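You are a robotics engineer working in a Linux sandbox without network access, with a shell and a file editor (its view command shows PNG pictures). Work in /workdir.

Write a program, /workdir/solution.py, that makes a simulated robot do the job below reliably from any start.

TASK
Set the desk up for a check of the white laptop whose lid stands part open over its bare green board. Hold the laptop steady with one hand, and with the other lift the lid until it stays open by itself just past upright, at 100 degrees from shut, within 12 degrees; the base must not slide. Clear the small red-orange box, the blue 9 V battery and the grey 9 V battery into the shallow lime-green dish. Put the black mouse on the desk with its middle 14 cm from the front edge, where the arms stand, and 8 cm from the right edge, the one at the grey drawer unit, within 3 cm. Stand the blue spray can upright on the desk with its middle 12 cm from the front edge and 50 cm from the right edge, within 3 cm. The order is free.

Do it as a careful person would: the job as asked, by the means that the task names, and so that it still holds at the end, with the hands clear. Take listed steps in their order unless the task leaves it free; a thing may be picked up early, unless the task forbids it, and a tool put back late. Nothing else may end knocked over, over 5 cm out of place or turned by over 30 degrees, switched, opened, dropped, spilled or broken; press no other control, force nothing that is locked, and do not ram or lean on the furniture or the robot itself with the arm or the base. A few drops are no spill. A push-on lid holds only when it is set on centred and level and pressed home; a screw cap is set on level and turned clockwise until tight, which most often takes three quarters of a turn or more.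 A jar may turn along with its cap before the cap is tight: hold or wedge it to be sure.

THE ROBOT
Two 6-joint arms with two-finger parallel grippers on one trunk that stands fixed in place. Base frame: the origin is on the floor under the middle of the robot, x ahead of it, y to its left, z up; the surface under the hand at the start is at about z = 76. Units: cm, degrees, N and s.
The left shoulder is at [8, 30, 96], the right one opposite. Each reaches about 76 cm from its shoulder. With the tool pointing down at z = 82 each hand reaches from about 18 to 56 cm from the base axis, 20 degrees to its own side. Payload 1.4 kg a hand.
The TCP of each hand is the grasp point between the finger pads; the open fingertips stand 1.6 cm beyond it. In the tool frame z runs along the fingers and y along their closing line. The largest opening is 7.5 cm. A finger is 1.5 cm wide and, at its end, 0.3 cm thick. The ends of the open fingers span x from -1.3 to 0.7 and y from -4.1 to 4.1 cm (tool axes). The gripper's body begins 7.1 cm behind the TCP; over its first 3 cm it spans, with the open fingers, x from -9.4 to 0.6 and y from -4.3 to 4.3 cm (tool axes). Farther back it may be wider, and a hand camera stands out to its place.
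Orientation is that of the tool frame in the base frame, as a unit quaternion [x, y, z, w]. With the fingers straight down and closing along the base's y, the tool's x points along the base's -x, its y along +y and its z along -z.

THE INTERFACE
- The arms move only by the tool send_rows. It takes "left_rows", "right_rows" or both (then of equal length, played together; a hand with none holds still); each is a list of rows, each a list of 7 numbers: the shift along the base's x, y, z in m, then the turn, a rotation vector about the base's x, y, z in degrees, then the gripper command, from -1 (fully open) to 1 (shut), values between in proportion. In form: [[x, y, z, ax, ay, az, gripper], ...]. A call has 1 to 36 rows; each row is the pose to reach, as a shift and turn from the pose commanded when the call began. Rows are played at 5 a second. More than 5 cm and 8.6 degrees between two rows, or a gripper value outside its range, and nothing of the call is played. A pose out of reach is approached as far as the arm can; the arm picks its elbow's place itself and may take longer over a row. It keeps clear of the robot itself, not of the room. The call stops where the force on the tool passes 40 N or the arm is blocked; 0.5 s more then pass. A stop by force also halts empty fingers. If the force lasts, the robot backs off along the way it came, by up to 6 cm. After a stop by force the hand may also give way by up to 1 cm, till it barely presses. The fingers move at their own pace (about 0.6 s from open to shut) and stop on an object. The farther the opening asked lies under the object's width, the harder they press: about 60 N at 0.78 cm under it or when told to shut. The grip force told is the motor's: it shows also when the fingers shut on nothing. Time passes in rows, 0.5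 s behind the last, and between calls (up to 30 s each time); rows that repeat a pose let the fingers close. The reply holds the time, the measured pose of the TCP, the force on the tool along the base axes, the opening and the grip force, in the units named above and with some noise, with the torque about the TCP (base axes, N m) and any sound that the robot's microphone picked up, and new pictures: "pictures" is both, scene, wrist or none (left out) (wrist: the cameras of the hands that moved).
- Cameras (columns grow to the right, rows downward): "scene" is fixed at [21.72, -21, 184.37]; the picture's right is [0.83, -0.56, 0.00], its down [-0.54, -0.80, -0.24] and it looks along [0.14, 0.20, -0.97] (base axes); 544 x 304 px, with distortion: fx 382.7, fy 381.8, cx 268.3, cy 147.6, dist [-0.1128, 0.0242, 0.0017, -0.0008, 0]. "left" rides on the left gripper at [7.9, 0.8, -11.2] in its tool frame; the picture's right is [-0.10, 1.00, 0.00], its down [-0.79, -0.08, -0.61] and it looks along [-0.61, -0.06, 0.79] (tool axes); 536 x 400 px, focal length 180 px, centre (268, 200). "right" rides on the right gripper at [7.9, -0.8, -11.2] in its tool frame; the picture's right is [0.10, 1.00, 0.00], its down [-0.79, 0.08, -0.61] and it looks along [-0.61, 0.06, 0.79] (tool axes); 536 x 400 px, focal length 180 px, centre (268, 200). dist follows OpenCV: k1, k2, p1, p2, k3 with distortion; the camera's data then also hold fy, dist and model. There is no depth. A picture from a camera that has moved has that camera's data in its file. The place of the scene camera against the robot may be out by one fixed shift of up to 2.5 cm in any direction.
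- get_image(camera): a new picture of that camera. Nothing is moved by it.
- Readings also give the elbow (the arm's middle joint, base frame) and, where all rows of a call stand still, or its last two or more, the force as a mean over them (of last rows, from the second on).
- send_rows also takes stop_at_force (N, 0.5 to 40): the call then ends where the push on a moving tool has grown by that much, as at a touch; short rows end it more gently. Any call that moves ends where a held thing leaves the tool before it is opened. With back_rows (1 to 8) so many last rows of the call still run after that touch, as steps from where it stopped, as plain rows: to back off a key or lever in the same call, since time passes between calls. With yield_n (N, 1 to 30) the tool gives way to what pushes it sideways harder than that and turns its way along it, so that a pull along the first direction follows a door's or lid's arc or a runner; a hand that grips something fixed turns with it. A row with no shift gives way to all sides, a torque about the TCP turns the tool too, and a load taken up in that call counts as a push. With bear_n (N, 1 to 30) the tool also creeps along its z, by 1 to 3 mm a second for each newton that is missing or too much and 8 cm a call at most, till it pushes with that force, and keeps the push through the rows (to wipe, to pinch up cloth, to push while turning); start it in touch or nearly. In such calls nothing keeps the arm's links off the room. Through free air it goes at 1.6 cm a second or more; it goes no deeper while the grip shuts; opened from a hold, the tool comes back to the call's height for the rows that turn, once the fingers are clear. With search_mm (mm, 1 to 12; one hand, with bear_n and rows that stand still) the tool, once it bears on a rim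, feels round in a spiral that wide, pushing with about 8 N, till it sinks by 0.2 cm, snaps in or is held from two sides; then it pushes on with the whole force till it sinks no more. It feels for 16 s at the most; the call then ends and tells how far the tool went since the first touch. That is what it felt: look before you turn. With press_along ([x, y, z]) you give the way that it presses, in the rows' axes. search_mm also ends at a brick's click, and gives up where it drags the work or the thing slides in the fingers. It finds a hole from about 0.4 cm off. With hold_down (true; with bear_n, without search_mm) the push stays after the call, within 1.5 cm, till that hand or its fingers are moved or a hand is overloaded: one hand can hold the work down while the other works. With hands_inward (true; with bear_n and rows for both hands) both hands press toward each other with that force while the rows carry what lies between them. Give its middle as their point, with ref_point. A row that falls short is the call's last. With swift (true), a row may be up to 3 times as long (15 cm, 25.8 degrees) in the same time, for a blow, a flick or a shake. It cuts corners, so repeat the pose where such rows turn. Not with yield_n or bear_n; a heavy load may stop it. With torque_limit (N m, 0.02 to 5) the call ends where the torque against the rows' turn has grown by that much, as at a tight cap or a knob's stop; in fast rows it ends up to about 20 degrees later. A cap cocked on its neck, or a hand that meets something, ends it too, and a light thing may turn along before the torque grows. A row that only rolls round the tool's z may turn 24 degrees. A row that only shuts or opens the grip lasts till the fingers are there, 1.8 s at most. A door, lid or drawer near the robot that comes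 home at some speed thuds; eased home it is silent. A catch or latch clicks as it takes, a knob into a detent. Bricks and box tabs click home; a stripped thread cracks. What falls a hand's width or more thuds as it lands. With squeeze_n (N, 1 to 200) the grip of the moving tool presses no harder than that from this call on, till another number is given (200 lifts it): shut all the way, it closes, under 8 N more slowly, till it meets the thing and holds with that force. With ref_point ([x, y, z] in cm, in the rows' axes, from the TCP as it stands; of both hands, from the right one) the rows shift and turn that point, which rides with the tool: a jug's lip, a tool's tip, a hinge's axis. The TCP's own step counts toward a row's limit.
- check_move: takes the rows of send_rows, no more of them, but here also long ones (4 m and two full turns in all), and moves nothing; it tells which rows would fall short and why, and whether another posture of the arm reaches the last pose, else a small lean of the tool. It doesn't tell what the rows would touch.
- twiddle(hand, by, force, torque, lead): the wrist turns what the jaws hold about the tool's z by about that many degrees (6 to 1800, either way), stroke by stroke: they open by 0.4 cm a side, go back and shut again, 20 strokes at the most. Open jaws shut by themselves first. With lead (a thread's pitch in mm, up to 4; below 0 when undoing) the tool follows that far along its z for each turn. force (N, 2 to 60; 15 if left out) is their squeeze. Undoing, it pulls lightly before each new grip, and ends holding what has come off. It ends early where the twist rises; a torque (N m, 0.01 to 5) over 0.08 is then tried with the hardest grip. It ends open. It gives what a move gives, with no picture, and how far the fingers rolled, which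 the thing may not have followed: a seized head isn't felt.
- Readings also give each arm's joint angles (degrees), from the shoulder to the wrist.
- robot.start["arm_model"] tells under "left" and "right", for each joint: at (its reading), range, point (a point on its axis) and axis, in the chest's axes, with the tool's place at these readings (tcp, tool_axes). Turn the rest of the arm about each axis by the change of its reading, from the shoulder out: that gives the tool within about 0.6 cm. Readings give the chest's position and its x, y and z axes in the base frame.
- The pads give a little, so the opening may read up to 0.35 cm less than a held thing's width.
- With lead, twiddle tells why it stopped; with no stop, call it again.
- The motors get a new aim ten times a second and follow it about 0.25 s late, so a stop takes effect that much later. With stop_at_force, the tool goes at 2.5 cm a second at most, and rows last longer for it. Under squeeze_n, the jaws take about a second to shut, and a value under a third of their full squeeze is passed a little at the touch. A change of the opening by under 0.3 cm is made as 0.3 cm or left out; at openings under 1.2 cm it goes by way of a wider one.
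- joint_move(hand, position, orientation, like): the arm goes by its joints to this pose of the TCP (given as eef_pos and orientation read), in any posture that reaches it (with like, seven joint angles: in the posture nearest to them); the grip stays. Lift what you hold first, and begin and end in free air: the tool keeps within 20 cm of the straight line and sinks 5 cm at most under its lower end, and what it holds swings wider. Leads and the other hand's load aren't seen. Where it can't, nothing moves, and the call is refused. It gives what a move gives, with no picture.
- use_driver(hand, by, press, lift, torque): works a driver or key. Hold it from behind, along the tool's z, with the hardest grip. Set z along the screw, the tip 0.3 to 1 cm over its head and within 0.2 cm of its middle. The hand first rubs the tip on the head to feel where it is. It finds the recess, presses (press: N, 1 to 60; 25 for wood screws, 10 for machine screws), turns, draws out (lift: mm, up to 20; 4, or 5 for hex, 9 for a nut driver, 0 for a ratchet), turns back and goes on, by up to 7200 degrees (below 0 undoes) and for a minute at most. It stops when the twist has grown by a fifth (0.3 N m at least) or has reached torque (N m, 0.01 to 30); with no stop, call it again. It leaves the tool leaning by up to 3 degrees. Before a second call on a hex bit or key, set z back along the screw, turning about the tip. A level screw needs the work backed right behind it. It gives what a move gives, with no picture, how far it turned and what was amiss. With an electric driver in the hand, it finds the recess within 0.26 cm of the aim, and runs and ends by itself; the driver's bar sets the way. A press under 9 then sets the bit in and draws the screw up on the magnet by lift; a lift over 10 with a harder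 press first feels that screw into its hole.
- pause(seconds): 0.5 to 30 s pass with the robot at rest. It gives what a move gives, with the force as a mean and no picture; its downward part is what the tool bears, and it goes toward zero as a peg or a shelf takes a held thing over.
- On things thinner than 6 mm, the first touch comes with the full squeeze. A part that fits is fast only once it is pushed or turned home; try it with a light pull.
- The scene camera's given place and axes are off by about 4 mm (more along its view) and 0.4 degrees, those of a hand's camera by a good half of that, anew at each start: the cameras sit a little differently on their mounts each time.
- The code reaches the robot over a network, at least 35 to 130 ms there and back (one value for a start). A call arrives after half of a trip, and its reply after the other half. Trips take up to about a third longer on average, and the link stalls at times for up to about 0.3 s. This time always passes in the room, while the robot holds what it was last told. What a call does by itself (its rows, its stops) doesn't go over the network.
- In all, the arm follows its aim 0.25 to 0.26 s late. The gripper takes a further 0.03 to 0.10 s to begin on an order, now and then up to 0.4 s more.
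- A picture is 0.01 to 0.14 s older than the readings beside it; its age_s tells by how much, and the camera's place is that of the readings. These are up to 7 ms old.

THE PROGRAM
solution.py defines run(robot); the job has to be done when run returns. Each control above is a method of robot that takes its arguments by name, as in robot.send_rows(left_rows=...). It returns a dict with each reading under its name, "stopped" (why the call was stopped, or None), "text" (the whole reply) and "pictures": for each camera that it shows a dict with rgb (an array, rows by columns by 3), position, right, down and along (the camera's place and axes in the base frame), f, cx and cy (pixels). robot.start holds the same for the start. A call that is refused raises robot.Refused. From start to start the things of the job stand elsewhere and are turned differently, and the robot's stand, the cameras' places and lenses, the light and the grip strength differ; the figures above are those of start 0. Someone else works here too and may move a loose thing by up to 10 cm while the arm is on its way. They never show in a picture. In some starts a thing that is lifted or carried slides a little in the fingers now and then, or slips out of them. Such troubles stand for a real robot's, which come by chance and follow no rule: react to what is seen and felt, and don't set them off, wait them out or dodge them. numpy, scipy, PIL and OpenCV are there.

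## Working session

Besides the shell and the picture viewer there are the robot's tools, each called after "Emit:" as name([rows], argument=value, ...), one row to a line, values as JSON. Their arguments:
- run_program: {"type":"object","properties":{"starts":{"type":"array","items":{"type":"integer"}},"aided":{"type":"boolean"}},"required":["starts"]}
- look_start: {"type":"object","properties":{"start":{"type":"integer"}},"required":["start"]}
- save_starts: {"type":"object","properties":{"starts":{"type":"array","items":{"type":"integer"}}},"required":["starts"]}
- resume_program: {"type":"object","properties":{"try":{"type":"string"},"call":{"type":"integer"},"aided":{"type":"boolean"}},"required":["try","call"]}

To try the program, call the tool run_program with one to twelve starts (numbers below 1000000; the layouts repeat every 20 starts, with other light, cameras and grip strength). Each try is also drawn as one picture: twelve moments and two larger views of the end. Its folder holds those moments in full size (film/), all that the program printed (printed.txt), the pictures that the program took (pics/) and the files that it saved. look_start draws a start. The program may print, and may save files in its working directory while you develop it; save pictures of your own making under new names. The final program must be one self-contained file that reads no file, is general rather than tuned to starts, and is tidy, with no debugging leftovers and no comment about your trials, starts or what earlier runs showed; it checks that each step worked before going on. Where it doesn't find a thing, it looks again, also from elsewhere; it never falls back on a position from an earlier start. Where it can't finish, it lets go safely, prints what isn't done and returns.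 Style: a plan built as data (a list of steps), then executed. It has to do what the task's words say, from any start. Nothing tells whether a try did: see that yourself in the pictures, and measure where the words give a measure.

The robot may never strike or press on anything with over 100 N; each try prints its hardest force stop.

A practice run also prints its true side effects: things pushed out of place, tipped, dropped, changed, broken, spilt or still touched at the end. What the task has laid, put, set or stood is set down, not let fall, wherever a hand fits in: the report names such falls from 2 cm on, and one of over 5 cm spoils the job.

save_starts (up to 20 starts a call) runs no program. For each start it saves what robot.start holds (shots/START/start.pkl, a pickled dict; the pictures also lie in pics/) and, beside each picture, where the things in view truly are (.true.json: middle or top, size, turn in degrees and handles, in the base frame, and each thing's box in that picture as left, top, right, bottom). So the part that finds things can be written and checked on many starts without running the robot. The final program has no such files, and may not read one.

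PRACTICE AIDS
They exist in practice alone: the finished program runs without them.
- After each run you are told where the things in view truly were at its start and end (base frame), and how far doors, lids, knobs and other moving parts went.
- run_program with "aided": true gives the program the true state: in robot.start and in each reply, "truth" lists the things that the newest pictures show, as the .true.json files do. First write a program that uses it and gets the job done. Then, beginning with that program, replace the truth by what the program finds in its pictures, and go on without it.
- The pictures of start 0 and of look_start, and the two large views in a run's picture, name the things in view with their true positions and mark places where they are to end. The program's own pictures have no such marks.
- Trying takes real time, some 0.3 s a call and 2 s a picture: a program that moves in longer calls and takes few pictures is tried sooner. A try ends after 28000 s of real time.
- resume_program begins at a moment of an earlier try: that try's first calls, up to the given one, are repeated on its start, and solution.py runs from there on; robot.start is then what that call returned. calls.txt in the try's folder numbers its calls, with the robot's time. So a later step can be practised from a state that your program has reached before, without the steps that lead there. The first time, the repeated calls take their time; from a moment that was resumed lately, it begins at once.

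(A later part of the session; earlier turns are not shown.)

View /workdir/tmp/a.png

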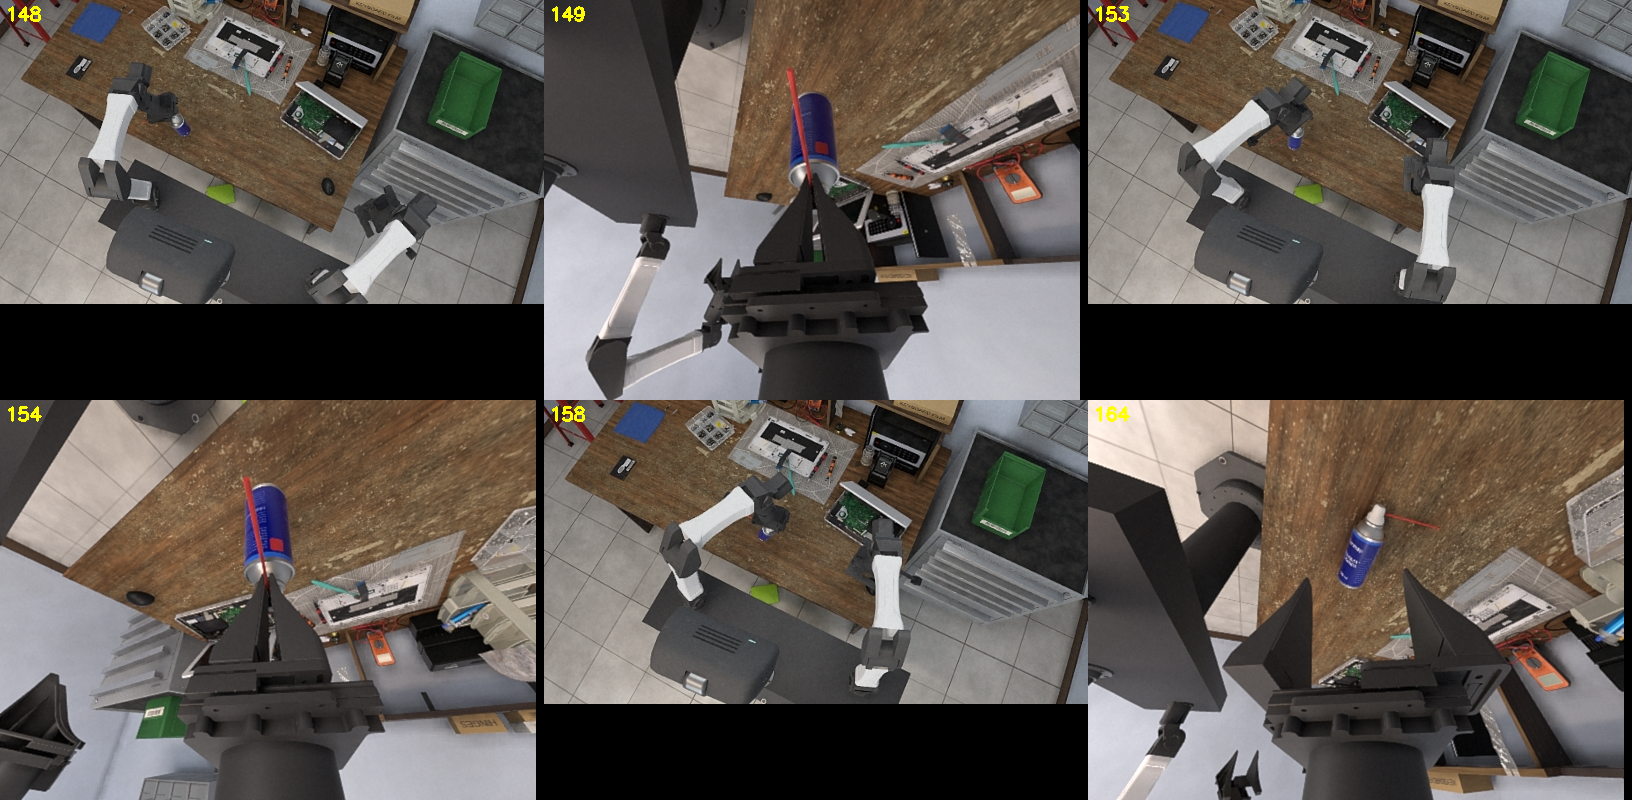

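```bash
cd /workdir; ls; wc -l dev/*.py; cat build.sh; cat dev/p1*.py dev/p2*.py dev/p3*.py
```

```text
__pycache__
build.sh
dev
pics
runs
shots
solution.py
start0
tmp
   27 dev/base0.py
   93 dev/debug.py
  129 dev/p1_geometry.py
  176 dev/p2_robot.py
  128 dev/p3_things.py
  166 dev/p4a_view.py
  197 dev/p4b_find.py
  100 dev/p4c_eyes.py
  196 dev/p5_motion.py
  181 dev/p6_grips.py
  286 dev/p7_job.py
   11 dev/spy.py
   10 dev/x_data.py
   38 dev/x_lid.py
 1738 total
#!/bin/bash
# build.sh [debug] : assembles solution.py
cd /workdir
cat dev/p[1-7]*.py > solution.py
if [ "$1" = debug ]; then cat dev/debug.py >> solution.py; [ -n "$2" ] && echo "$2" >> solution.py; fi
python3 -m py_compile solution.py && wc -l solution.py
"""Sets the desk up for a check of the laptop: clears three small things into the dish,
places the mouse and the spray can, and lifts the lid while the other hand holds the base.

Units are cm, degrees and N in the robot's base frame. A tool pose is
[x, y, z, yaw, pitch, roll]; with all angles zero the fingers point straight down.
"""
from contextlib import contextmanager
from copy import copy
from dataclasses import dataclass, replace
from itertools import product

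import cv2
import numpy as np
from scipy.ndimage import map_coordinates
from scipy.optimize import least_squares
from scipy.sparse.csgraph import dijkstra
from scipy.spatial.transform import Rotation

DESK_Z = 76.0
FULL_OPENING = 7.5
FINGERTIP = 1.6
FAR = 4.0
FINGERS_DOWN = np.diag([-1.0, 1.0, -1.0])


class Trouble(Exception):
    """A step did not go as planned; the desk has to be looked at again."""


# ---------------------------------------------------------------- geometry

def turn(axes, *angles):
    """Rotation matrices about the moving axes named; the angles may be arrays."""
    result = np.eye(3)
    for axis, angle in zip(axes, angles):
        i, j, k = np.roll([0, 1, 2], -"XYZ".index(axis))
        step = np.zeros((*np.shape(angle), 3, 3))
        step[..., i, i] = 1
        step[..., j, j] = step[..., k, k] = np.cos(np.radians(angle))
        step[..., k, j] = np.sin(np.radians(angle))
        step[..., j, k] = -step[..., k, j]
        result = result @ step
    return result


def wrap(angle, period=360.0):
    return (angle + period / 2) % period - period / 2


def heading(angle):
    return np.array([np.cos(np.radians(angle)), np.sin(np.radians(angle)), 0.0])


def tool_axes(pose):
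    pose = np.asarray(pose, float)
    return turn("ZYX", pose[..., 3], -pose[..., 4], pose[..., 5]) @ FINGERS_DOWN


def tool_pose(position, axes):
    angles = Rotation.from_matrix(axes @ FINGERS_DOWN).as_euler("ZYX", degrees=True)
    return np.concatenate([np.broadcast_to(position, angles.shape), angles * [1, -1, 1]], -1)


def levelled(axes):
    """The axes tilted so that the most upright of them is exactly so."""
    up = axes[:, np.abs(axes[2]).argmax()]
    tilt = np.cross(up, [0, 0, np.sign(up[2])]) / np.sinc(np.arccos(min(abs(up[2]), 1)) / np.pi)
    return Rotation.from_rotvec(tilt).as_matrix() @ axes


def raised(pose, height):
    return pose + np.multiply.outer(height, [0, 0, 1.0, 0, 0, 0])


@dataclass
class Solid:
    """A rectangle with rounded corners, drawn out along its own z."""
    centre: np.ndarray
    axes: np.ndarray
    size: tuple
    corner: float = 0.0

    def carried(self, position, axes):
        return Solid(position + axes @ self.centre, axes @ self.axes, self.size, self.corner)

    def distance(self, points):
        local = np.abs((points - self.centre) @ self.axes)
        u = local[..., 0] - self.size[0] / 2 + self.corner
        v = local[..., 1] - self.size[1] / 2 + self.corner
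        side = np.hypot(np.maximum(u, 0), np.maximum(v, 0)) + np.minimum(np.maximum(u, v), 0)
        side, end = side - self.corner, local[..., 2] - self.size[2] / 2
        outside = np.hypot(np.maximum(side, 0), np.maximum(end, 0))
        return outside + np.minimum(np.maximum(side, end), 0)

    def vertices(self):
        half = np.array(self.size) / 2 - [self.corner, self.corner, 0]
        angles = np.radians(np.arange(11.25, 360, 22.5) if self.corner else np.arange(45, 360, 90))
        ring = np.c_[np.cos(angles), np.sin(angles)]
        ring = np.sign(ring) * half[:2] + ring * self.corner
        points = np.vstack([np.c_[ring, np.full(len(ring), z)] for z in (-half[2], half[2])])
        return self.centre + points @ self.axes.T

    def balls(self, radius):
        """Rows of (x, y, z, radius) that fill the solid."""
        radius = min(radius, min(self.size) / 2)
        spans = [np.linspace(radius - s / 2, s / 2 - radius, int(np.ceil(s / radius / 1.5 - 0.34)))
                 for s in self.size]
        points = self.centre + np.array(list(product(*spans))) @ self.axes.T
        points = points[self.distance(points) < -0.6 * radius]
        return np.c_[points, np.minimum(radius, -self.distance(points)) + 0.1 * radius]


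def block(xs, ys, zs, corner=0.0):
    spans = np.array([xs, ys, zs], float)
    return Solid(spans.mean(1), np.eye(3), tuple(np.ptp(spans, axis=1)), corner)


def cylinder(radius, zs):
    return block((-radius, radius), (-radius, radius), zs, radius)


def gaps(balls, solids):
    """For each set of balls (n, m, 4), the smallest distance to any of the solids, up to FAR."""
    least, rough = np.full(len(balls), FAR), balls[:, ::9]
    for solid in solids:
        near = (solid.distance(rough[..., :3]) - rough[..., 3]).min(1) < least + 9
        distances = solid.distance(balls[near, :, :3]) - balls[near, :, 3]
        least[near] = np.minimum(least[near], distances.min(1))
    return least


# ---------------------------------------------------------------- the robot's shape and joints

# The trunk's plate that carries the arms, and the mast on it.
TRUNK = [block((-14, 16.2), (-39, 39), (79, 86.3)), block((-14, 0), (-8, 8), (86, 160))]

# N m per radian, from the base to the wrist.
JOINT_STIFFNESS = np.array([80.0, 80.0, 80.0, 10.0, 10.0, 10.0])
# The degrees by which friction keeps each moving joint behind its aim.
JOINT_DRAG = np.array([0.25, 0.5, 0.42, 0.45, 0.42, 0.35])

# Along a finger: tool z, how far it spreads to the tool's -x there, and its thickness.
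FINGER_PROFILE = [(1.4, -1.1, 0.4), (0.8, -1.3, 0.5), (0.1, -1.6, 0.65), (-0.7, -2.2, 0.9),
                  (-1.6, -3.0, 1.2), (-2.6, -4.0, 1.5), (-3.8, -5.6, 1.9), (-5.0, -8.0, 2.2),
                  (-6.1, -9.4, 2.3)]
FINGER = np.array([(x, thick / 2, z, thick / 2) for z, back, thick in FINGER_PROFILE
                   for x in np.linspace(back + thick / 2, 0.7 - thick / 2,
                                        int((0.7 - back) / thick / 0.8) + 1)])
PALM = np.array([(x, y, -7.6, 1.5) for x in np.linspace(-8, -0.8, 5) for y in np.linspace(-3, 3, 5)]
                + [(-4.4, 0, z, 3.6) for z in (-11, -14)] + [(-9, 0, -10.5, 2.2)]
                + [(x, 0, -12, 1.3) for x in (0, 2, 4)] + [(7.9, 0, -11.6, 2.4)])


def hand_balls(opening):
    """The gripper as balls in the tool frame."""
    finger = FINGER + [0, opening / 2, 0, 0]
    return np.vstack([finger, finger * [1, -1, 1, 1], PALM])


def placed_balls(balls, positions, axes):
    centres = positions[:, None] + balls[:, :3] @ axes.transpose(0, 2, 1)
    return np.concatenate([centres, np.broadcast_to(balls[:, 3:], (*centres.shape[:2], 1))], -1)


class Linkage:
    """Closed-form inverse kinematics of one arm, with the lengths of the robot's own model."""

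    def __init__(self, model, chest):
        points = np.array(model["point"]) + chest
        base, shoulder, elbow, wrist = points[[0, 1, 3, 4]]
        axes = np.array(model["tool_axes"]).T
        knuckle = points[6] + axes[:, 2] * ((points[5] - points[6]) @ axes[:, 2])
        self.base = np.r_[base[:2], shoulder[2]]
        self.offset = np.linalg.norm(shoulder - self.base)
        self.upper = np.linalg.norm(elbow - shoulder)
        self.fore = np.linalg.norm(wrist - elbow)
        self.neck = np.linalg.norm(knuckle - wrist)
        self.knuckle = (knuckle - model["tcp"] - chest) @ axes
        bend = np.degrees(np.arccos((elbow - shoulder) @ (wrist - elbow) / self.upper / self.fore))
        self.crank = model["at"][3] - bend
        lean, elbow, tip, _, spin = (model["range"][i] for i in (1, 3, 4, 5, 6))
        self.limits = np.array([(-100, 100), lean, (self.crank + 15, elbow[1]), tip, (-70, 70), spin])

    def azimuth(self, positions, axes):
        reach = positions + axes @ self.knuckle - self.base
        return np.degrees(np.arctan2(reach[..., 1], reach[..., 0]))

    @staticmethod
    def wrist_angles(azimuth, axes):
        local = turn("Z", -azimuth) @ axes @ FINGERS_DOWN
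        return Rotation.from_matrix(local).as_euler("YXZ", degrees=True)

    def joints(self, positions, axes):
        """Azimuth, lean of the upper arm, bend of the elbow, and the three wrist angles."""
        azimuth = self.azimuth(positions, axes)
        tip, swing, spin = self.wrist_angles(azimuth, axes).T
        knuckle = ((positions + axes @ self.knuckle - self.base)[:, None] @ turn("Z", azimuth))[:, 0]
        ahead = knuckle[:, 0] + self.neck * np.sin(np.radians(tip)) - self.offset
        above = knuckle[:, 2] + self.neck * np.cos(np.radians(tip))
        cosine = (ahead**2 + above**2 - self.upper**2 - self.fore**2) / (2 * self.upper * self.fore)
        bend = np.arccos(np.clip(cosine, -1, 1))
        lean = np.degrees(np.arctan2(ahead, above) - np.arctan2(
            self.fore * np.sin(bend), self.upper + self.fore * np.cos(bend)))
        elbow = np.degrees(bend) + self.crank
        return np.c_[azimuth, lean, elbow, 180 + tip - lean - elbow, swing, spin]

    def slack(self, joints):
        """The degrees left to the nearest joint limit or singular posture."""
        return np.minimum(joints - self.limits[:, 0], self.limits[:, 1] - joints).min(1)

    def skeleton(self, joints):
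        """Shoulder, elbow, wrist and knuckle."""
        plane = turn("Z", joints[:, 0])
        leans = np.cumsum(joints[:, 1:4], 1) - [0, self.crank, 0]
        points = [self.base + self.offset * plane[:, :, 0]]
        for length, lean in zip((self.upper, self.fore, self.neck), leans.T):
            points.append(points[-1] + length * (plane @ turn("Y", lean))[:, :, 2])
        return points

    def tool(self, joints):
        axes = turn("ZYXZ", joints[:, 0], joints[:, 1:4].sum(1) - 180, *joints[:, 4:].T) @ FINGERS_DOWN
        return self.skeleton(joints)[3] - axes @ self.knuckle, axes

    def balls(self, joints):
        shoulder, elbow, wrist, knuckle = self.skeleton(joints)
        centres = [a + (b - a) * t for a, b in ((shoulder, elbow), (elbow, wrist))
                   for t in (0.2, 0.4, 0.6, 0.8, 1)] + [knuckle]
        return np.concatenate([np.stack(centres, 1), np.full((len(joints), 11, 1), 4.8)], -1)

    def wind_up(self, joints, point, force):
        """How far each joint's aim has to lead it for a point of the tool to push with a force."""
        positions, axes = self.tool(joints + np.vstack([np.zeros(6), np.degrees(1e-4) * np.eye(6)]))
        points = (positions + axes @ point) / 100
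        return np.degrees((points[1:] - points[0]) / 1e-4 @ force / JOINT_STIFFNESS)


class Arm:
    """One arm: what is read of it, how far that is from the truth, and what it holds."""

    def __init__(self, side, reading):
        self.side = side
        self.linkage = Linkage(reading["arm_model"][side], np.array(reading["chest position"]))
        self.shift_error = np.zeros(3)
        self.wrist_error = np.zeros(3)
        self.drag = np.zeros(6)
        self.jaws = FULL_OPENING
        self.held, self.held_width = None, 0.0
        self.read(reading)

    def read(self, reading):
        self.read_position = np.array(reading[self.side + "_eef_pos"], float)
        self.read_axes = Rotation.from_quat(reading[self.side + "_orientation"]).as_matrix()
        self.opening = reading[self.side + "_grip_width"]
        self.force = np.array(reading[self.side + "_wrist_force"], float)

    def _offset(self, azimuth, positions, axes, sign):
        angles = self.linkage.wrist_angles(azimuth, axes) + sign * self.wrist_error
        plane = turn("Z", azimuth)
        return (positions + sign * plane @ self.shift_error,
                plane @ turn("YXZ", *angles.T) @ FINGERS_DOWN)

    def frame(self):
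        """Where the tool truly is: its position and axes."""
        azimuth = self.linkage.azimuth(self.read_position, self.read_axes)
        return self._offset(azimuth, self.read_position, self.read_axes, 1)

    def joints(self, poses=None):
        """The joints as they stand now, or as they would stand at these poses."""
        if poses is None:
            return self.linkage.joints(self.read_position[None], self.read_axes[None])
        return self.linkage.joints(*self.as_read(poses))

    def pose(self):
        return tool_pose(*self.frame())

    def as_read(self, poses):
        """The readings at which the tool truly stands at these poses."""
        true = read = poses[:, :3], tool_axes(poses)
        for _ in range(2):
            read = self._offset(self.linkage.azimuth(*read), *true, -1)
        return read

    def calibrate(self, position, axes):
        """Learns the readings' error from a measurement of where the tool truly is."""
        azimuth = self.linkage.azimuth(self.read_position, self.read_axes)
        self.shift_error = turn("Z", -azimuth) @ (position - self.read_position)
        self.wrist_error = wrap(self.linkage.wrist_angles(azimuth, axes)
                                - self.linkage.wrist_angles(azimuth, self.read_axes))

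    def take(self, thing):
        """Notes that the fingers have shut on the thing, which has drawn it to their middle."""
        held = thing.seen_from(*self.frame())
        self.held, self.held_width = held.carried([0, -held.middle[1], 0], np.eye(3)), self.opening

    def holds(self):
        return self.opening > 0.5 * self.held_width

    def load(self):
        """What the hand holds, placed in the room."""
        return self.held and self.held.carried(*self.frame())

    def balls(self):
        position, axes = self.frame()
        hand = placed_balls(hand_balls(self.opening), position[None], axes[None])[0]
        return np.vstack([hand, self.linkage.balls(self.joints())[0]])


# ---------------------------------------------------------------- the things on the desk

BOX, BLUE_CELL, GREY_CELL = "red-orange box", "blue battery", "grey battery"
MOUSE, CAN, DISH, LAPTOP = "mouse", "spray can", "dish", "laptop"

DISH_SIZE, DISH_WALL, DISH_FLOOR = (15.0, 11.0, 1.8), 0.8, 0.4
BASE_DEPTH, BASE_WIDTH, BASE_HEIGHT = 18.6, 27.9, 1.8
HINGE, LID_LENGTH, LID_THICKNESS = np.array([9.4, 0.0, 2.2]), 18.1, 0.5
STRAW = block((0.7, 10.3), (-0.15, 0.15), (11.85, 12.15))


def dish_parts():
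    a, b, height = DISH_SIZE[0] / 2, DISH_SIZE[1] / 2, DISH_SIZE[2]
    return ([block((s * a, s * (a - DISH_WALL)), (-b, b), (0, height)) for s in (-1, 1)]
            + [block((-a, a), (s * b, s * (b - DISH_WALL)), (0, height)) for s in (-1, 1)])


# Each thing stands on the origin of its own frame; the first solid is its body.
SHAPES = {
    BOX: [block((-1.2, 1.2), (-1.5, 1.5), (0, 2.4))],
    BLUE_CELL: [block((-1.3, 1.3), (-0.9, 0.9), (0, 4.8))],
    GREY_CELL: [block((-1.3, 1.3), (-0.9, 0.9), (0, 4.8))],
    MOUSE: [block((-2.3, 2.3), (-3.5, 3.5), (0, 3.0), 2.2)],
    CAN: [cylinder(2.3, (0, 9.0)), cylinder(1.8, (9.0, 10.6)), cylinder(1.0, (10.6, 12.7)), STRAW],
    DISH: dish_parts(),
    LAPTOP: [block((-BASE_DEPTH / 2, BASE_DEPTH / 2), (-BASE_WIDTH / 2, BASE_WIDTH / 2),
                   (0, BASE_HEIGHT))],
}

# The ways in which a thing can come to rest, the usual one first.
RESTS = {name: [np.eye(3)] for name in SHAPES}
RESTS[BOX] = [np.eye(3), turn("X", 90)]
RESTS[CAN] = [np.eye(3), turn("Y", 90)]
RESTS[BLUE_CELL] = RESTS[GREY_CELL] = [np.eye(3), turn("X", 90), turn("Y", 90)]

# The points whose hull a camera sees of each thing.
HULLS = {name: np.vstack([part.vertices() for part in parts if part is not STRAW])
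         for name, parts in SHAPES.items()}
HULLS[MOUSE] = np.array([turn("ZY", around, -up)[:, 0] * [2.15, 3.4, 2.2] + [0, 0, 0.8]
                         for around in range(0, 360, 20) for up in range(-20, 81, 20)])
HULLS[LAPTOP] = np.vstack([block((-9.1, 9.1), (-13.7, 13.7), (0, 1), 1.2).vertices(),
                           block((-9.3, 9.3), (-13.95, 13.95), (1, 1.8), 1.4).vertices()])


def lid_solid(angle):
    """The lid in the laptop's frame, whose x runs from the front to the hinge."""
    lid = block((-LID_LENGTH, 0), (-BASE_WIDTH / 2, BASE_WIDTH / 2), (0, LID_THICKNESS))
    return lid.carried(HINGE, turn("Y", angle))


@dataclass
class Thing:
    name: str
    position: np.ndarray
    axes: np.ndarray
    lid: float = 0.0

    def at(self, points):
        return self.position + np.asarray(points, float) @ self.axes.T

    def solids(self):
        parts = SHAPES[self.name] + ([lid_solid(self.lid)] if self.name == LAPTOP else [])
        return [part.carried(self.position, self.axes) for part in parts]

    def hulls(self):
        lid = [self.solids()[1].vertices()] if self.name == LAPTOP else []
        return [self.at(HULLS[self.name])] + lid

    def balls(self):
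        return np.vstack([solid.balls(0.9) for solid in self.solids()])

    def carried(self, position, axes):
        return replace(self, position=position + axes @ self.position, axes=axes @ self.axes)

    def seen_from(self, position, axes):
        return self.carried(-axes.T @ position, axes.T)

    @property
    def middle(self):
        return self.position if self.name == DISH else self.at(SHAPES[self.name][0].centre)

    @property
    def yaw(self):
        return np.degrees(np.arctan2(self.axes[1, 0], self.axes[0, 0]))

    @property
    def upright(self):
        return self.axes[2, 2] > 0.9

    def heights(self):
        heights = self.solids()[0].vertices()[:, 2]
        return heights.min(), heights.max()


def resting(name, x, y, axes, floor=DESK_Z):
    """The thing turned as given, with its middle over (x, y) and its body on the floor."""
    thing = Thing(name, np.zeros(3), axes)
    return thing.carried(np.array([x, y, floor]) - [*thing.middle[:2], thing.heights()[0]], np.eye(3))


@dataclass
class Desk:
    """The front right corner of the desk top, and how the desk is turned."""
    corner: np.ndarray
    yaw: float

    def point(self, from_front, from_right):
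        return self.corner + turn("Z", self.yaw) @ [from_front, from_right, 0]

    def measure(self, points):
        """How far points lie from the front edge and from the right edge."""
        return ((points - self.corner) @ turn("Z", self.yaw))[..., :2]

    def top(self):
        return block((0.5, 75), (0.5, 140), (0, 0)).carried(self.corner, turn("Z", self.yaw))

    def furniture(self):
        """What stands round the free front strip of the desk, with room to spare."""
        zones = [block((31, 90), (-60, -0.5), (-40, 19)),    # drawer unit
                 block((42, 90), (-60, -10), (19, 32)),      # bin on it
                 block((36, 70), (34, 84), (0, 1.8)),        # work mat
                 block((33.5, 70), (48, 66), (0, 2.2)),      # tools that lie over its edge
                 block((30, 70), (80, 130), (0, 4)),         # tray of screws
                 block((48, 90), (84, 130), (0, 25)),        # parts cabinet
                 block((54, 90), (5, 40), (0, 12))]          # devices behind the laptop
        return [zone.carried(self.corner, turn("Z", self.yaw)) for zone in zones]
```

```bash
cd /workdir; cat dev/p4a*.py dev/p4b*.py
```

```text
# ---------------------------------------------------------------- pictures

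MAP_STEP, PATCH = 0.25, 12
DESK_MAP = np.stack(np.meshgrid(np.arange(10, 72, MAP_STEP), np.arange(-44, 64, MAP_STEP), [DESK_Z],
                                indexing="ij"), -1)[:, :, 0]
BALL = np.array([v for v in product((-1, 0, 1), repeat=3) if any(v)], float)
BALL /= np.linalg.norm(BALL, axis=1, keepdims=True)
COMPASS = np.array([heading(angle)[:2] for angle in range(0, 360, 15)]).T
ROW_PHASES = (np.arange(24) + 0.5) * np.pi / 24
WORK_STRIP = block((18, 55), (-32, 45), (DESK_Z, DESK_Z))


def ramp(values, zero, one):
    return np.clip((values - zero) / (one - zero), 0, 1)


def grown(mask, pixels):
    return cv2.dilate(np.uint8(mask), np.ones((2 * pixels + 1,) * 2)) > 0


class View:
    """One picture with its camera."""

    def __init__(self, picture):
        self.position = np.array(picture["position"], float)
        axes = np.array([picture[key] for key in ("right", "down", "along")]).T
        self.axes = Rotation.from_matrix(axes).as_matrix()
        self.focal = np.array([picture["f"], picture.get("fy", picture["f"])])
        self.centre = np.array([picture["cx"], picture["cy"]])
        self.distortion = picture.get("dist", np.zeros(5))
        rgb = picture["rgb"].astype(np.float32)
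        self.light = np.log(rgb.mean(-1) + 8)
        red, green, blue = np.moveaxis(np.log(cv2.GaussianBlur(rgb, (0, 0), 0.7) + 8), -1, 0)
        self.warmth, self.greenness = red - blue, green - (red + blue) / 2
        self.wood = (self.warmth > 0.22) & (red > green) & (red - green < 0.65)
        self.hidden = np.zeros(self.light.shape, bool)

    def project(self, points):
        local = (points - self.position) @ self.axes
        flat = np.clip(local[..., :2] / np.maximum(local[..., 2:], 0.01), -40, 40)
        k1, k2, p1, p2, k3 = self.distortion
        x, y = np.moveaxis(flat, -1, 0)
        r = np.minimum(x * x + y * y, 2)
        bent = np.stack([2 * p1 * x * y + p2 * (r + 2 * x * x), 2 * p2 * x * y + p1 * (r + 2 * y * y)], -1)
        return (flat * (1 + r * (k1 + r * (k2 + r * k3)))[..., None] + bent) * self.focal + self.centre

    def sample(self, image, points):
        """The image's values at points in the room; zero outside the picture."""
        pixels = np.moveaxis(self.project(points)[..., ::-1], -1, 0)
        return map_coordinates(image.astype(np.float32), pixels, order=1)

    def outline(self, hulls, grow=0):
        """The pixels that show any of these convex sets of points."""
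        mask = np.zeros(self.light.shape, np.uint8)
        for points in hulls:
            depth = (points - self.position) @ self.axes[:, 2] - 0.5
            near, far = depth <= 0, depth > 0
            share = (depth[far, None] / (depth[far, None] - depth[near]))[..., None]
            cuts = points[far, None] + share * (points[near] - points[far, None])
            if far.any():
                pixels = self.project(np.vstack([points[far], cuts.reshape(-1, 3)]))
                cv2.fillConvexPoly(mask, cv2.convexHull(np.int32(pixels * 4)), 1, shift=2)
        return grown(mask, grow)

    def hide(self, balls, solids):
        """Marks what these balls and solids cover as not to be judged."""
        balls = balls[np.linalg.norm(balls[:, :3] - self.position, axis=1) > balls[:, 3] + 2.5]
        hulls = [ball[:3] + 1.15 * ball[3] * BALL for ball in balls]
        self.hidden |= self.outline(hulls + [solid.vertices() for solid in solids], 3)

    def moved(self, change, pivot):
        """The same picture from a camera that is shifted, and turned about the pivot."""
        view, rotation = copy(self), Rotation.from_rotvec(change[3:], degrees=True).as_matrix()
        view.position = pivot + change[:3] + rotation @ (self.position - pivot)
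        view.axes = rotation @ self.axes
        return view

    def grain(self, blur):
        """The wood grain of the desk top as seen from straight above, and where it shows."""
        shown = self.sample(~grown(self.hidden | ~self.wood, 1), DESK_MAP) > 0.5
        weight = np.float32(shown)
        light = self.sample(cv2.GaussianBlur(self.light, (0, 0), blur), DESK_MAP) * weight
        fine, coarse = (cv2.GaussianBlur(light, (0, 0), s) / (cv2.GaussianBlur(weight, (0, 0), s) + 1e-3)
                        for s in (1, 5))
        return (fine - coarse) * weight, shown

    def judge_colours(self):
        """How much each pixel looks like each colour, measured against the wood of the desk."""
        wood = self.wood & ~self.hidden
        on_strip = wood & self.outline([WORK_STRIP.vertices()])
        wood = next(mask for mask in (on_strip, wood, np.ones_like(wood)) if mask.sum() > 300)
        light, green = (part - np.median(part[wood]) for part in (self.light, self.greenness))
        warm = self.warmth / max(np.median(self.warmth[wood]), 0.3)
        cool, blue = ramp(warm, 0.78, 0.34), ramp(warm, -0.05, -0.6)
        self.colours = {
            "cool": cool, "blue": blue, "grey": cool * (1 - blue),
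            "violet": blue * ramp(green, -0.15, -0.3),
            "black": cool * (1 - blue) * ramp(light, -0.15, -0.5),
            "white": cool * ramp(light, -0.3, 0.3),
            "board": cool * ramp(green, 0.05, 0.2),
            "lime": (1 - cool) * ramp(green, 0.15, 0.4),
            "red": ramp(warm, 1.1, 1.7) * ramp(green, -0.08, -0.28),
            "top": (1 - cool) * ramp(light, -0.9, -0.55)}
        # In the dish all is tinged with green, but only the dish itself is bright lime.
        lime = self.colours["lime"] >= 0.9 * self.colours["lime"].max()
        self.colours["not dish"] = 1 - (ramp(green / max(np.median(green[lime]), 0.3), 0.45, 0.8)
                                        * ramp(light - np.median(light[lime]), -0.95, -0.6))

    def cover(self, row_sums, hulls):
        """Sums of some images over the outline of each convex set of points (n, m, 3)."""
        pixels = self.project(hulls)
        a = np.take_along_axis(pixels, (pixels @ COMPASS).argmax(1)[..., None], 1)
        edges = (np.roll(a, -1, 1) - a)[:, None]
        top, bottom = np.clip([a[..., 1].min(1), a[..., 1].max(1)], 0, len(row_sums) - 1)[..., None]
        rows = top + (bottom - top) * (1 - np.cos(ROW_PHASES)) / 2
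        share = (rows[..., None] - a[:, None, :, 1]) / (edges[..., 1] + 1e-9)
        crossed, columns = (share >= 0) & (share <= 1), a[:, None, :, 0] + share * edges[..., 0]
        left, right = (cv2.remap(row_sums, np.float32(np.clip(side + 0.5, 0, row_sums.shape[1] - 1)),
                                 np.float32(rows), cv2.INTER_LINEAR)
                       for side in (np.where(crossed, columns, 1e6).min(-1),
                                    np.where(crossed, columns, -1e6).max(-1)))
        heights = (bottom - top) * np.sin(ROW_PHASES) * ROW_PHASES[0]
        return ((right - left) * heights[..., None]).sum(1).T


def grain_matches(view, reference, reach):
    """Pairs of desk points: where the view places a patch of grain, and where the reference does."""
    grain, shown = view.grain(0.7)
    wide, pairs = PATCH + reach, []
    for i, j in product(*(range(wide, size - wide, 10) for size in grain.shape)):
        patch = np.s_[i - PATCH:i + PATCH + 1, j - PATCH:j + PATCH + 1]
        if shown[patch].mean() < 0.8 or np.linalg.norm(DESK_MAP[i, j] - view.position) > 55:
            continue
        fit = cv2.matchTemplate(reference[i - wide:i + wide + 1, j - wide:j + wide + 1], grain[patch],
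                                cv2.TM_CCOEFF_NORMED)
        a, b = np.unravel_index(fit.argmax(), fit.shape)
        if fit[a, b] > 0.45 and 0 < min(a, b) and max(a, b) < 2 * reach:
            between = [(p - r) / (2 * (p + r - 2 * q) - 1e-9)
                       for p, q, r in (fit[a - 1:a + 2, b], fit[a, b - 1:b + 2])]
            shift = np.r_[a - reach + between[0], b - reach + between[1], 0] * MAP_STEP
            pairs.append((DESK_MAP[i, j], DESK_MAP[i, j] + shift))
    return np.array(pairs).reshape(-1, 2, 3)


def align(view, reference, pivot, doubt):
    """The shift and turn that lay a hand's view on the scene camera's grain; None if unsure."""
    change = np.zeros(6)
    for reach, scales in ((22, (1.0, 0.3)), (7, (0.2,)), (3, (0.15,))):
        current = view.moved(change, pivot)
        pairs = grain_matches(current, reference, reach)
        if len(pairs) < 8:
            return None
        rays = (pairs[:, 0] - current.position) @ current.axes

        def misses(trial):
            camera = view.moved(trial, pivot)
            ways = rays @ camera.axes.T
            hits = camera.position + ways * (DESK_Z - camera.position[2]) / ways[:, 2:]
            return np.r_[(hits - pairs[:, 1])[:, :2].ravel(), 0.15 * trial / doubt]

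        for scale in scales:
            change = least_squares(misses, change, loss="cauchy", f_scale=scale).x
    agree = np.linalg.norm(misses(change)[:-6].reshape(-1, 2), axis=1) < 0.3
    return change if agree.sum() >= 12 and agree.mean() > 0.6 else None


# ---------------------------------------------------------------- finding things in pictures

# For each thing: the colour of all of it, the colour that tells it from others, and the least
# share of its outline that the telling colour fills.
COLOURS = {LAPTOP: ("cool", "board", 0.03), DISH: ("lime", "lime", 0.5), CAN: ("cool", "violet", 0.08),
           MOUSE: ("cool", "black", 0.4), BOX: ("red", "red", 0.18),
           BLUE_CELL: ("cool", "blue", 0.12), GREY_CELL: ("cool", "grey", 0.3)}
VIVID = ("red", "lime", "blue", "violet")
CONVINCING = 0.35
NEIGHBOURS = np.array(list(product((0, -1, 1), repeat=3)))


def find_desk(views):
    """The desk's front and right edges are where its wood ends."""
    points = DESK_MAP[DESK_MAP[..., 0] < 48]
    points = points + np.random.default_rng(0).uniform(-0.5, 0.5, points.shape) * [MAP_STEP, MAP_STEP, 0]
    wood = 0
    for view in views:
        # Only a camera in front of the trunk sees past it, down to the desk's edge.
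        past_trunk = (points[:, 0] < 18.5) & (view.position[0] > 19)
        weight = np.where(past_trunk, 1, view.sample(~view.hidden, points))
        wood = wood + weight * view.sample(2 * view.colours["top"] - 1, points)
    step, best = np.repeat([1, -1], 10), (0, None)
    for yaw in np.arange(-10, 10.1, 0.5):
        places = points @ turn("Z", yaw)[:, :2] / MAP_STEP
        corner, strength = [], 0
        for axis, (low, high) in enumerate(((12.5, 40), (-41, -12))):
            bins = np.arange(low / MAP_STEP - 10, high / MAP_STEP + 10)
            edges = np.convolve(np.histogram(places[:, axis], bins, weights=wood)[0], step, "valid")
            corner.append(low + edges.argmax() * MAP_STEP)
            strength += edges.max()
        if strength > best[0]:
            best = strength, Desk(turn("Z", yaw) @ [*corner, DESK_Z], yaw)
    return best[1]


class Finder:
    """Fits the outline of one thing to several views at once."""

    def __init__(self, name, views, desk, others):
        self.name, self.views, self.desk, self.others = name, views, desk, others
        body, mark, self.least_mark = COLOURS[name]
        self.marks, self.row_sums = [], []
        for view in views:
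            covered = view.hidden | view.outline(
                [hull for other in others if other.name != DISH for hull in other.hulls()], 1)
            plain = view.plain & ~covered
            marked = view.colours[mark] * (~covered if mark in VIVID else plain)
            over_dish = ~grown(~view.outline([dish.hulls()[0] for dish in others if dish.name == DISH]), 3)
            coloured = np.maximum(view.colours[body], view.colours["not dish"] * over_dish)
            layers = np.dstack([np.where(plain, coloured, marked), np.where(plain, 1, marked),
                                marked, np.ones_like(marked)])
            self.marks.append(marked)
            self.row_sums.append(np.float32(np.pad(layers.cumsum(1), ((0, 0), (1, 0), (0, 0)))))

    def put(self, place, axes):
        held = any(in_dish(np.r_[place[:2], DESK_Z], dish) for dish in self.others if dish.name == DISH)
        return resting(self.name, *place[:2], axes, DESK_Z + DISH_FLOOR * held)

    def sums(self, thing, margin, changes=np.zeros((1, 3))):
        """For each view: how much of the thing's grown outline is its colour, is judged, is marked
        and is in the picture, with the thing moved by each (x, y, yaw)."""
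        hull = HULLS[self.name]
        middle = (hull.min(0) + hull.max(0)) / 2
        hull = middle + (hull - middle) * np.maximum(1 + 2 * margin / np.ptp(hull, axis=0), 0)
        if self.name == LAPTOP:
            hull[:, 0] = np.minimum(hull[:, 0], 2.0)  # Only the front of the base shows clearly.
        hulls = ((thing.at(hull) - thing.middle) @ turn("Z", changes[:, 2]).transpose(0, 2, 1)
                 + (thing.middle + changes * [1, 1, 0])[:, None])
        weights = [np.linalg.norm(thing.middle - view.position) / view.focal[0] for view in self.views]
        return np.array([weight * view.cover(sums, hulls)
                         for weight, view, sums in zip(weights, self.views, self.row_sums)])

    def scores(self, thing, changes):
        """High where the thing's colour reaches its outline and stops there."""
        whole, wider = (self.sums(thing, margin, changes).sum(0) for margin in (0.0, 0.8))
        scores = 2 * whole[0] - whole[1] - (wider - whole)[0] - np.hypot(*changes.T[:2])
        if self.name == LAPTOP:
            core = self.sums(thing, -2.5, changes).sum(0)
            scores -= 0.8 * (2 * core[0] - core[1])
        return scores

    def rate(self, thing):
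        """The share of the thing seen in the best view, and how well the views bear it out."""
        whole, wider = (self.sums(thing, margin)[..., 0] for margin in (0.0, 1.0))
        framed = [view.sample(np.ones_like(view.light), thing.hulls()[0]).mean() for view in self.views]
        seen = (framed * whole[:, 1] / (whole[:, 3] + 0.5)).max()
        body, judged, marked, _ = whole.sum(0) + 1e-3
        ring = (wider - whole).sum(0) + 1e-3
        apart = (ring[1] - ring[0]) / (ring[1] + 0.3 * (ring[3] - ring[1]))
        return seen, (ramp(body / judged, 0.3, 0.92) * ramp(apart, 0, 0.6)
                      * ramp(marked / judged, 0.5 * self.least_mark, 1.5 * self.least_mark))

    def refine(self, thing, spread, yaws):
        """The best score and place of the thing near where it is, resting as it does."""
        offsets = np.linspace(-spread, spread, 5)
        changes = np.array(list(product(offsets, offsets, yaws)))
        best = changes[self.scores(thing, changes).argmax()]
        step = np.array([spread / 3, spread / 3, 10.0 * (len(yaws) > 1)])
        for _ in range(30):
            scores = self.scores(thing, best + NEIGHBOURS * step)
            best = best + NEIGHBOURS[scores.argmax()] * step
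            step = step * (0.5 if scores.argmax() == 0 else 1)
            if step[0] < 0.03:
                break
        return scores.max(), self.put(thing.middle[:2] + best[:2], turn("Z", best[2]) @ thing.axes)

    def fit_near(self, place, spread):
        """The best fit near a place, in any way that the thing can rest."""
        fits = []
        for k, rest in enumerate(RESTS[self.name]):
            yaws = np.arange(-90, 90, 22.5)
            if self.name == LAPTOP:
                yaws = np.arange(-40, 41, 10)
            elif self.name == CAN:
                yaws = np.arange(0, 360, 22.5) if k else [0]
            score, thing = self.refine(self.put(place, rest), spread, yaws)
            fits.append((score - 0.15 * abs(score) * (k > 0), thing))
        return max(fits, key=lambda fit: fit[0])[1]

    def search(self, last_seen=None):
        """The most convincing fit on the free part of the desk, or None."""
        size = np.ptp(HULLS[self.name], axis=0)
        points = DESK_MAP[::2, ::2]
        heat = sum(view.sample(marked, points + [0, 0, size[2] * share])
                   for view, marked in zip(self.views, self.marks) for share in (0.25, 0.6))
        heat = cv2.GaussianBlur(heat, (0, 0), min(size[0] / 2, 6))
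        from_front, from_right = np.moveaxis(self.desk.measure(points), -1, 0)
        heat *= (from_front > 0) & (from_front < 44) & (from_right > 0) & (from_right < 80)
        best, best_rating = None, CONVINCING
        for _ in range(4):
            place = points[np.unravel_index(heat.argmax(), heat.shape)]
            heat[np.linalg.norm(points - place, axis=-1) < 2 + size[1] / 2] = 0
            thing = self.fit_near(place, 0.6 + size[0] / 4)
            seen, rating = self.rate(thing)
            rating *= ramp(seen, 0.1, 0.6) * (self.desk.measure(thing.middle).min() > 0)
            if last_seen is not None and np.linalg.norm(thing.middle - last_seen) > 14:
                rating *= 0.7
            if rating > best_rating:
                best, best_rating = thing, rating
            if rating > 0.85:
                break
        return best

    def track(self, known, exactly):
        """Where a known thing is now; None if it is gone from its place and not found."""
        seen, rating = self.rate(known)
        if seen < (0.25 if exactly else 0.6) or (rating > CONVINCING and not exactly):
            return known
        thing = self.fit_near(known.middle, 1.2)
        if self.rate(thing)[1] > CONVINCING:
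            return thing if exactly else known
        return self.search(known.middle)


def in_dish(point, dish, margin=0.0):
    local = (point - dish.position) @ dish.axes
    return bool(np.all(np.abs(local[..., :2]) < np.array(DISH_SIZE[:2]) / 2 - margin))


def with_straw(can, views, known):
    """The can turned about its axis so that its straw lies along the thin red line seen."""
    spins = np.arange(0, 360, 3.0)
    line = np.linspace([2.5, 0, STRAW.centre[2]], [9.8, 0, STRAW.centre[2]], 16)
    points = can.at(line @ turn("Z", spins).transpose(0, 2, 1))
    scores = np.where(points[:, -1, 2] < DESK_Z, -1.0, 0.0)
    if known:
        scores += 0.15 * ramp(turn("Z", spins)[:, :, 0] @ can.axes.T @ known.axes[:, 0], 0.97, 1)
    for view in views:
        ridge = cv2.morphologyEx(-view.greenness, cv2.MORPH_TOPHAT, np.ones((7, 7)))
        ridge = ramp(ridge, 0.02, 0.15) * ~view.hidden
        scores += np.max([view.sample(ridge, points + 0.3 * shift).mean(1)
                          for shift in np.vstack([np.zeros(3), np.eye(3), -np.eye(3)])], 0) ** 2
    return replace(can, axes=can.axes @ turn("Z", spins[scores.argmax()]))


def lid_angle(laptop, views):
    """The angle at which the lid's white rim lies over white pixels that end at its edge."""
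    angles = np.arange(20, 131, 1.0)
    half = BASE_WIDTH / 2

    def rim(inset):
        end, side = inset - LID_LENGTH, half - inset
        points = np.vstack([np.linspace([end, -12, 0], [end, 12, 0], 24)]
                           + [np.linspace([-7, y, 0], [-16.5, y, 0], 10) for y in (-side, side)])
        return laptop.at(HINGE + (points + [0, 0, LID_THICKNESS / 2]) @ turn("Y", angles).transpose(0, 2, 1))

    scores = 0
    for view in views:
        white = view.colours["white"] * ~view.hidden
        other = (1 - view.colours["white"]) * ~view.hidden
        beside = np.maximum(view.sample(other, rim(-1.0)), view.sample(other, rim(3.0)))
        scores = scores + (view.sample(white, rim(0.7)) * beside).mean(1)
    scores = np.convolve(scores, [1, 2, 3, 2, 1], "same") / 9
    return angles[scores.argmax()]
```

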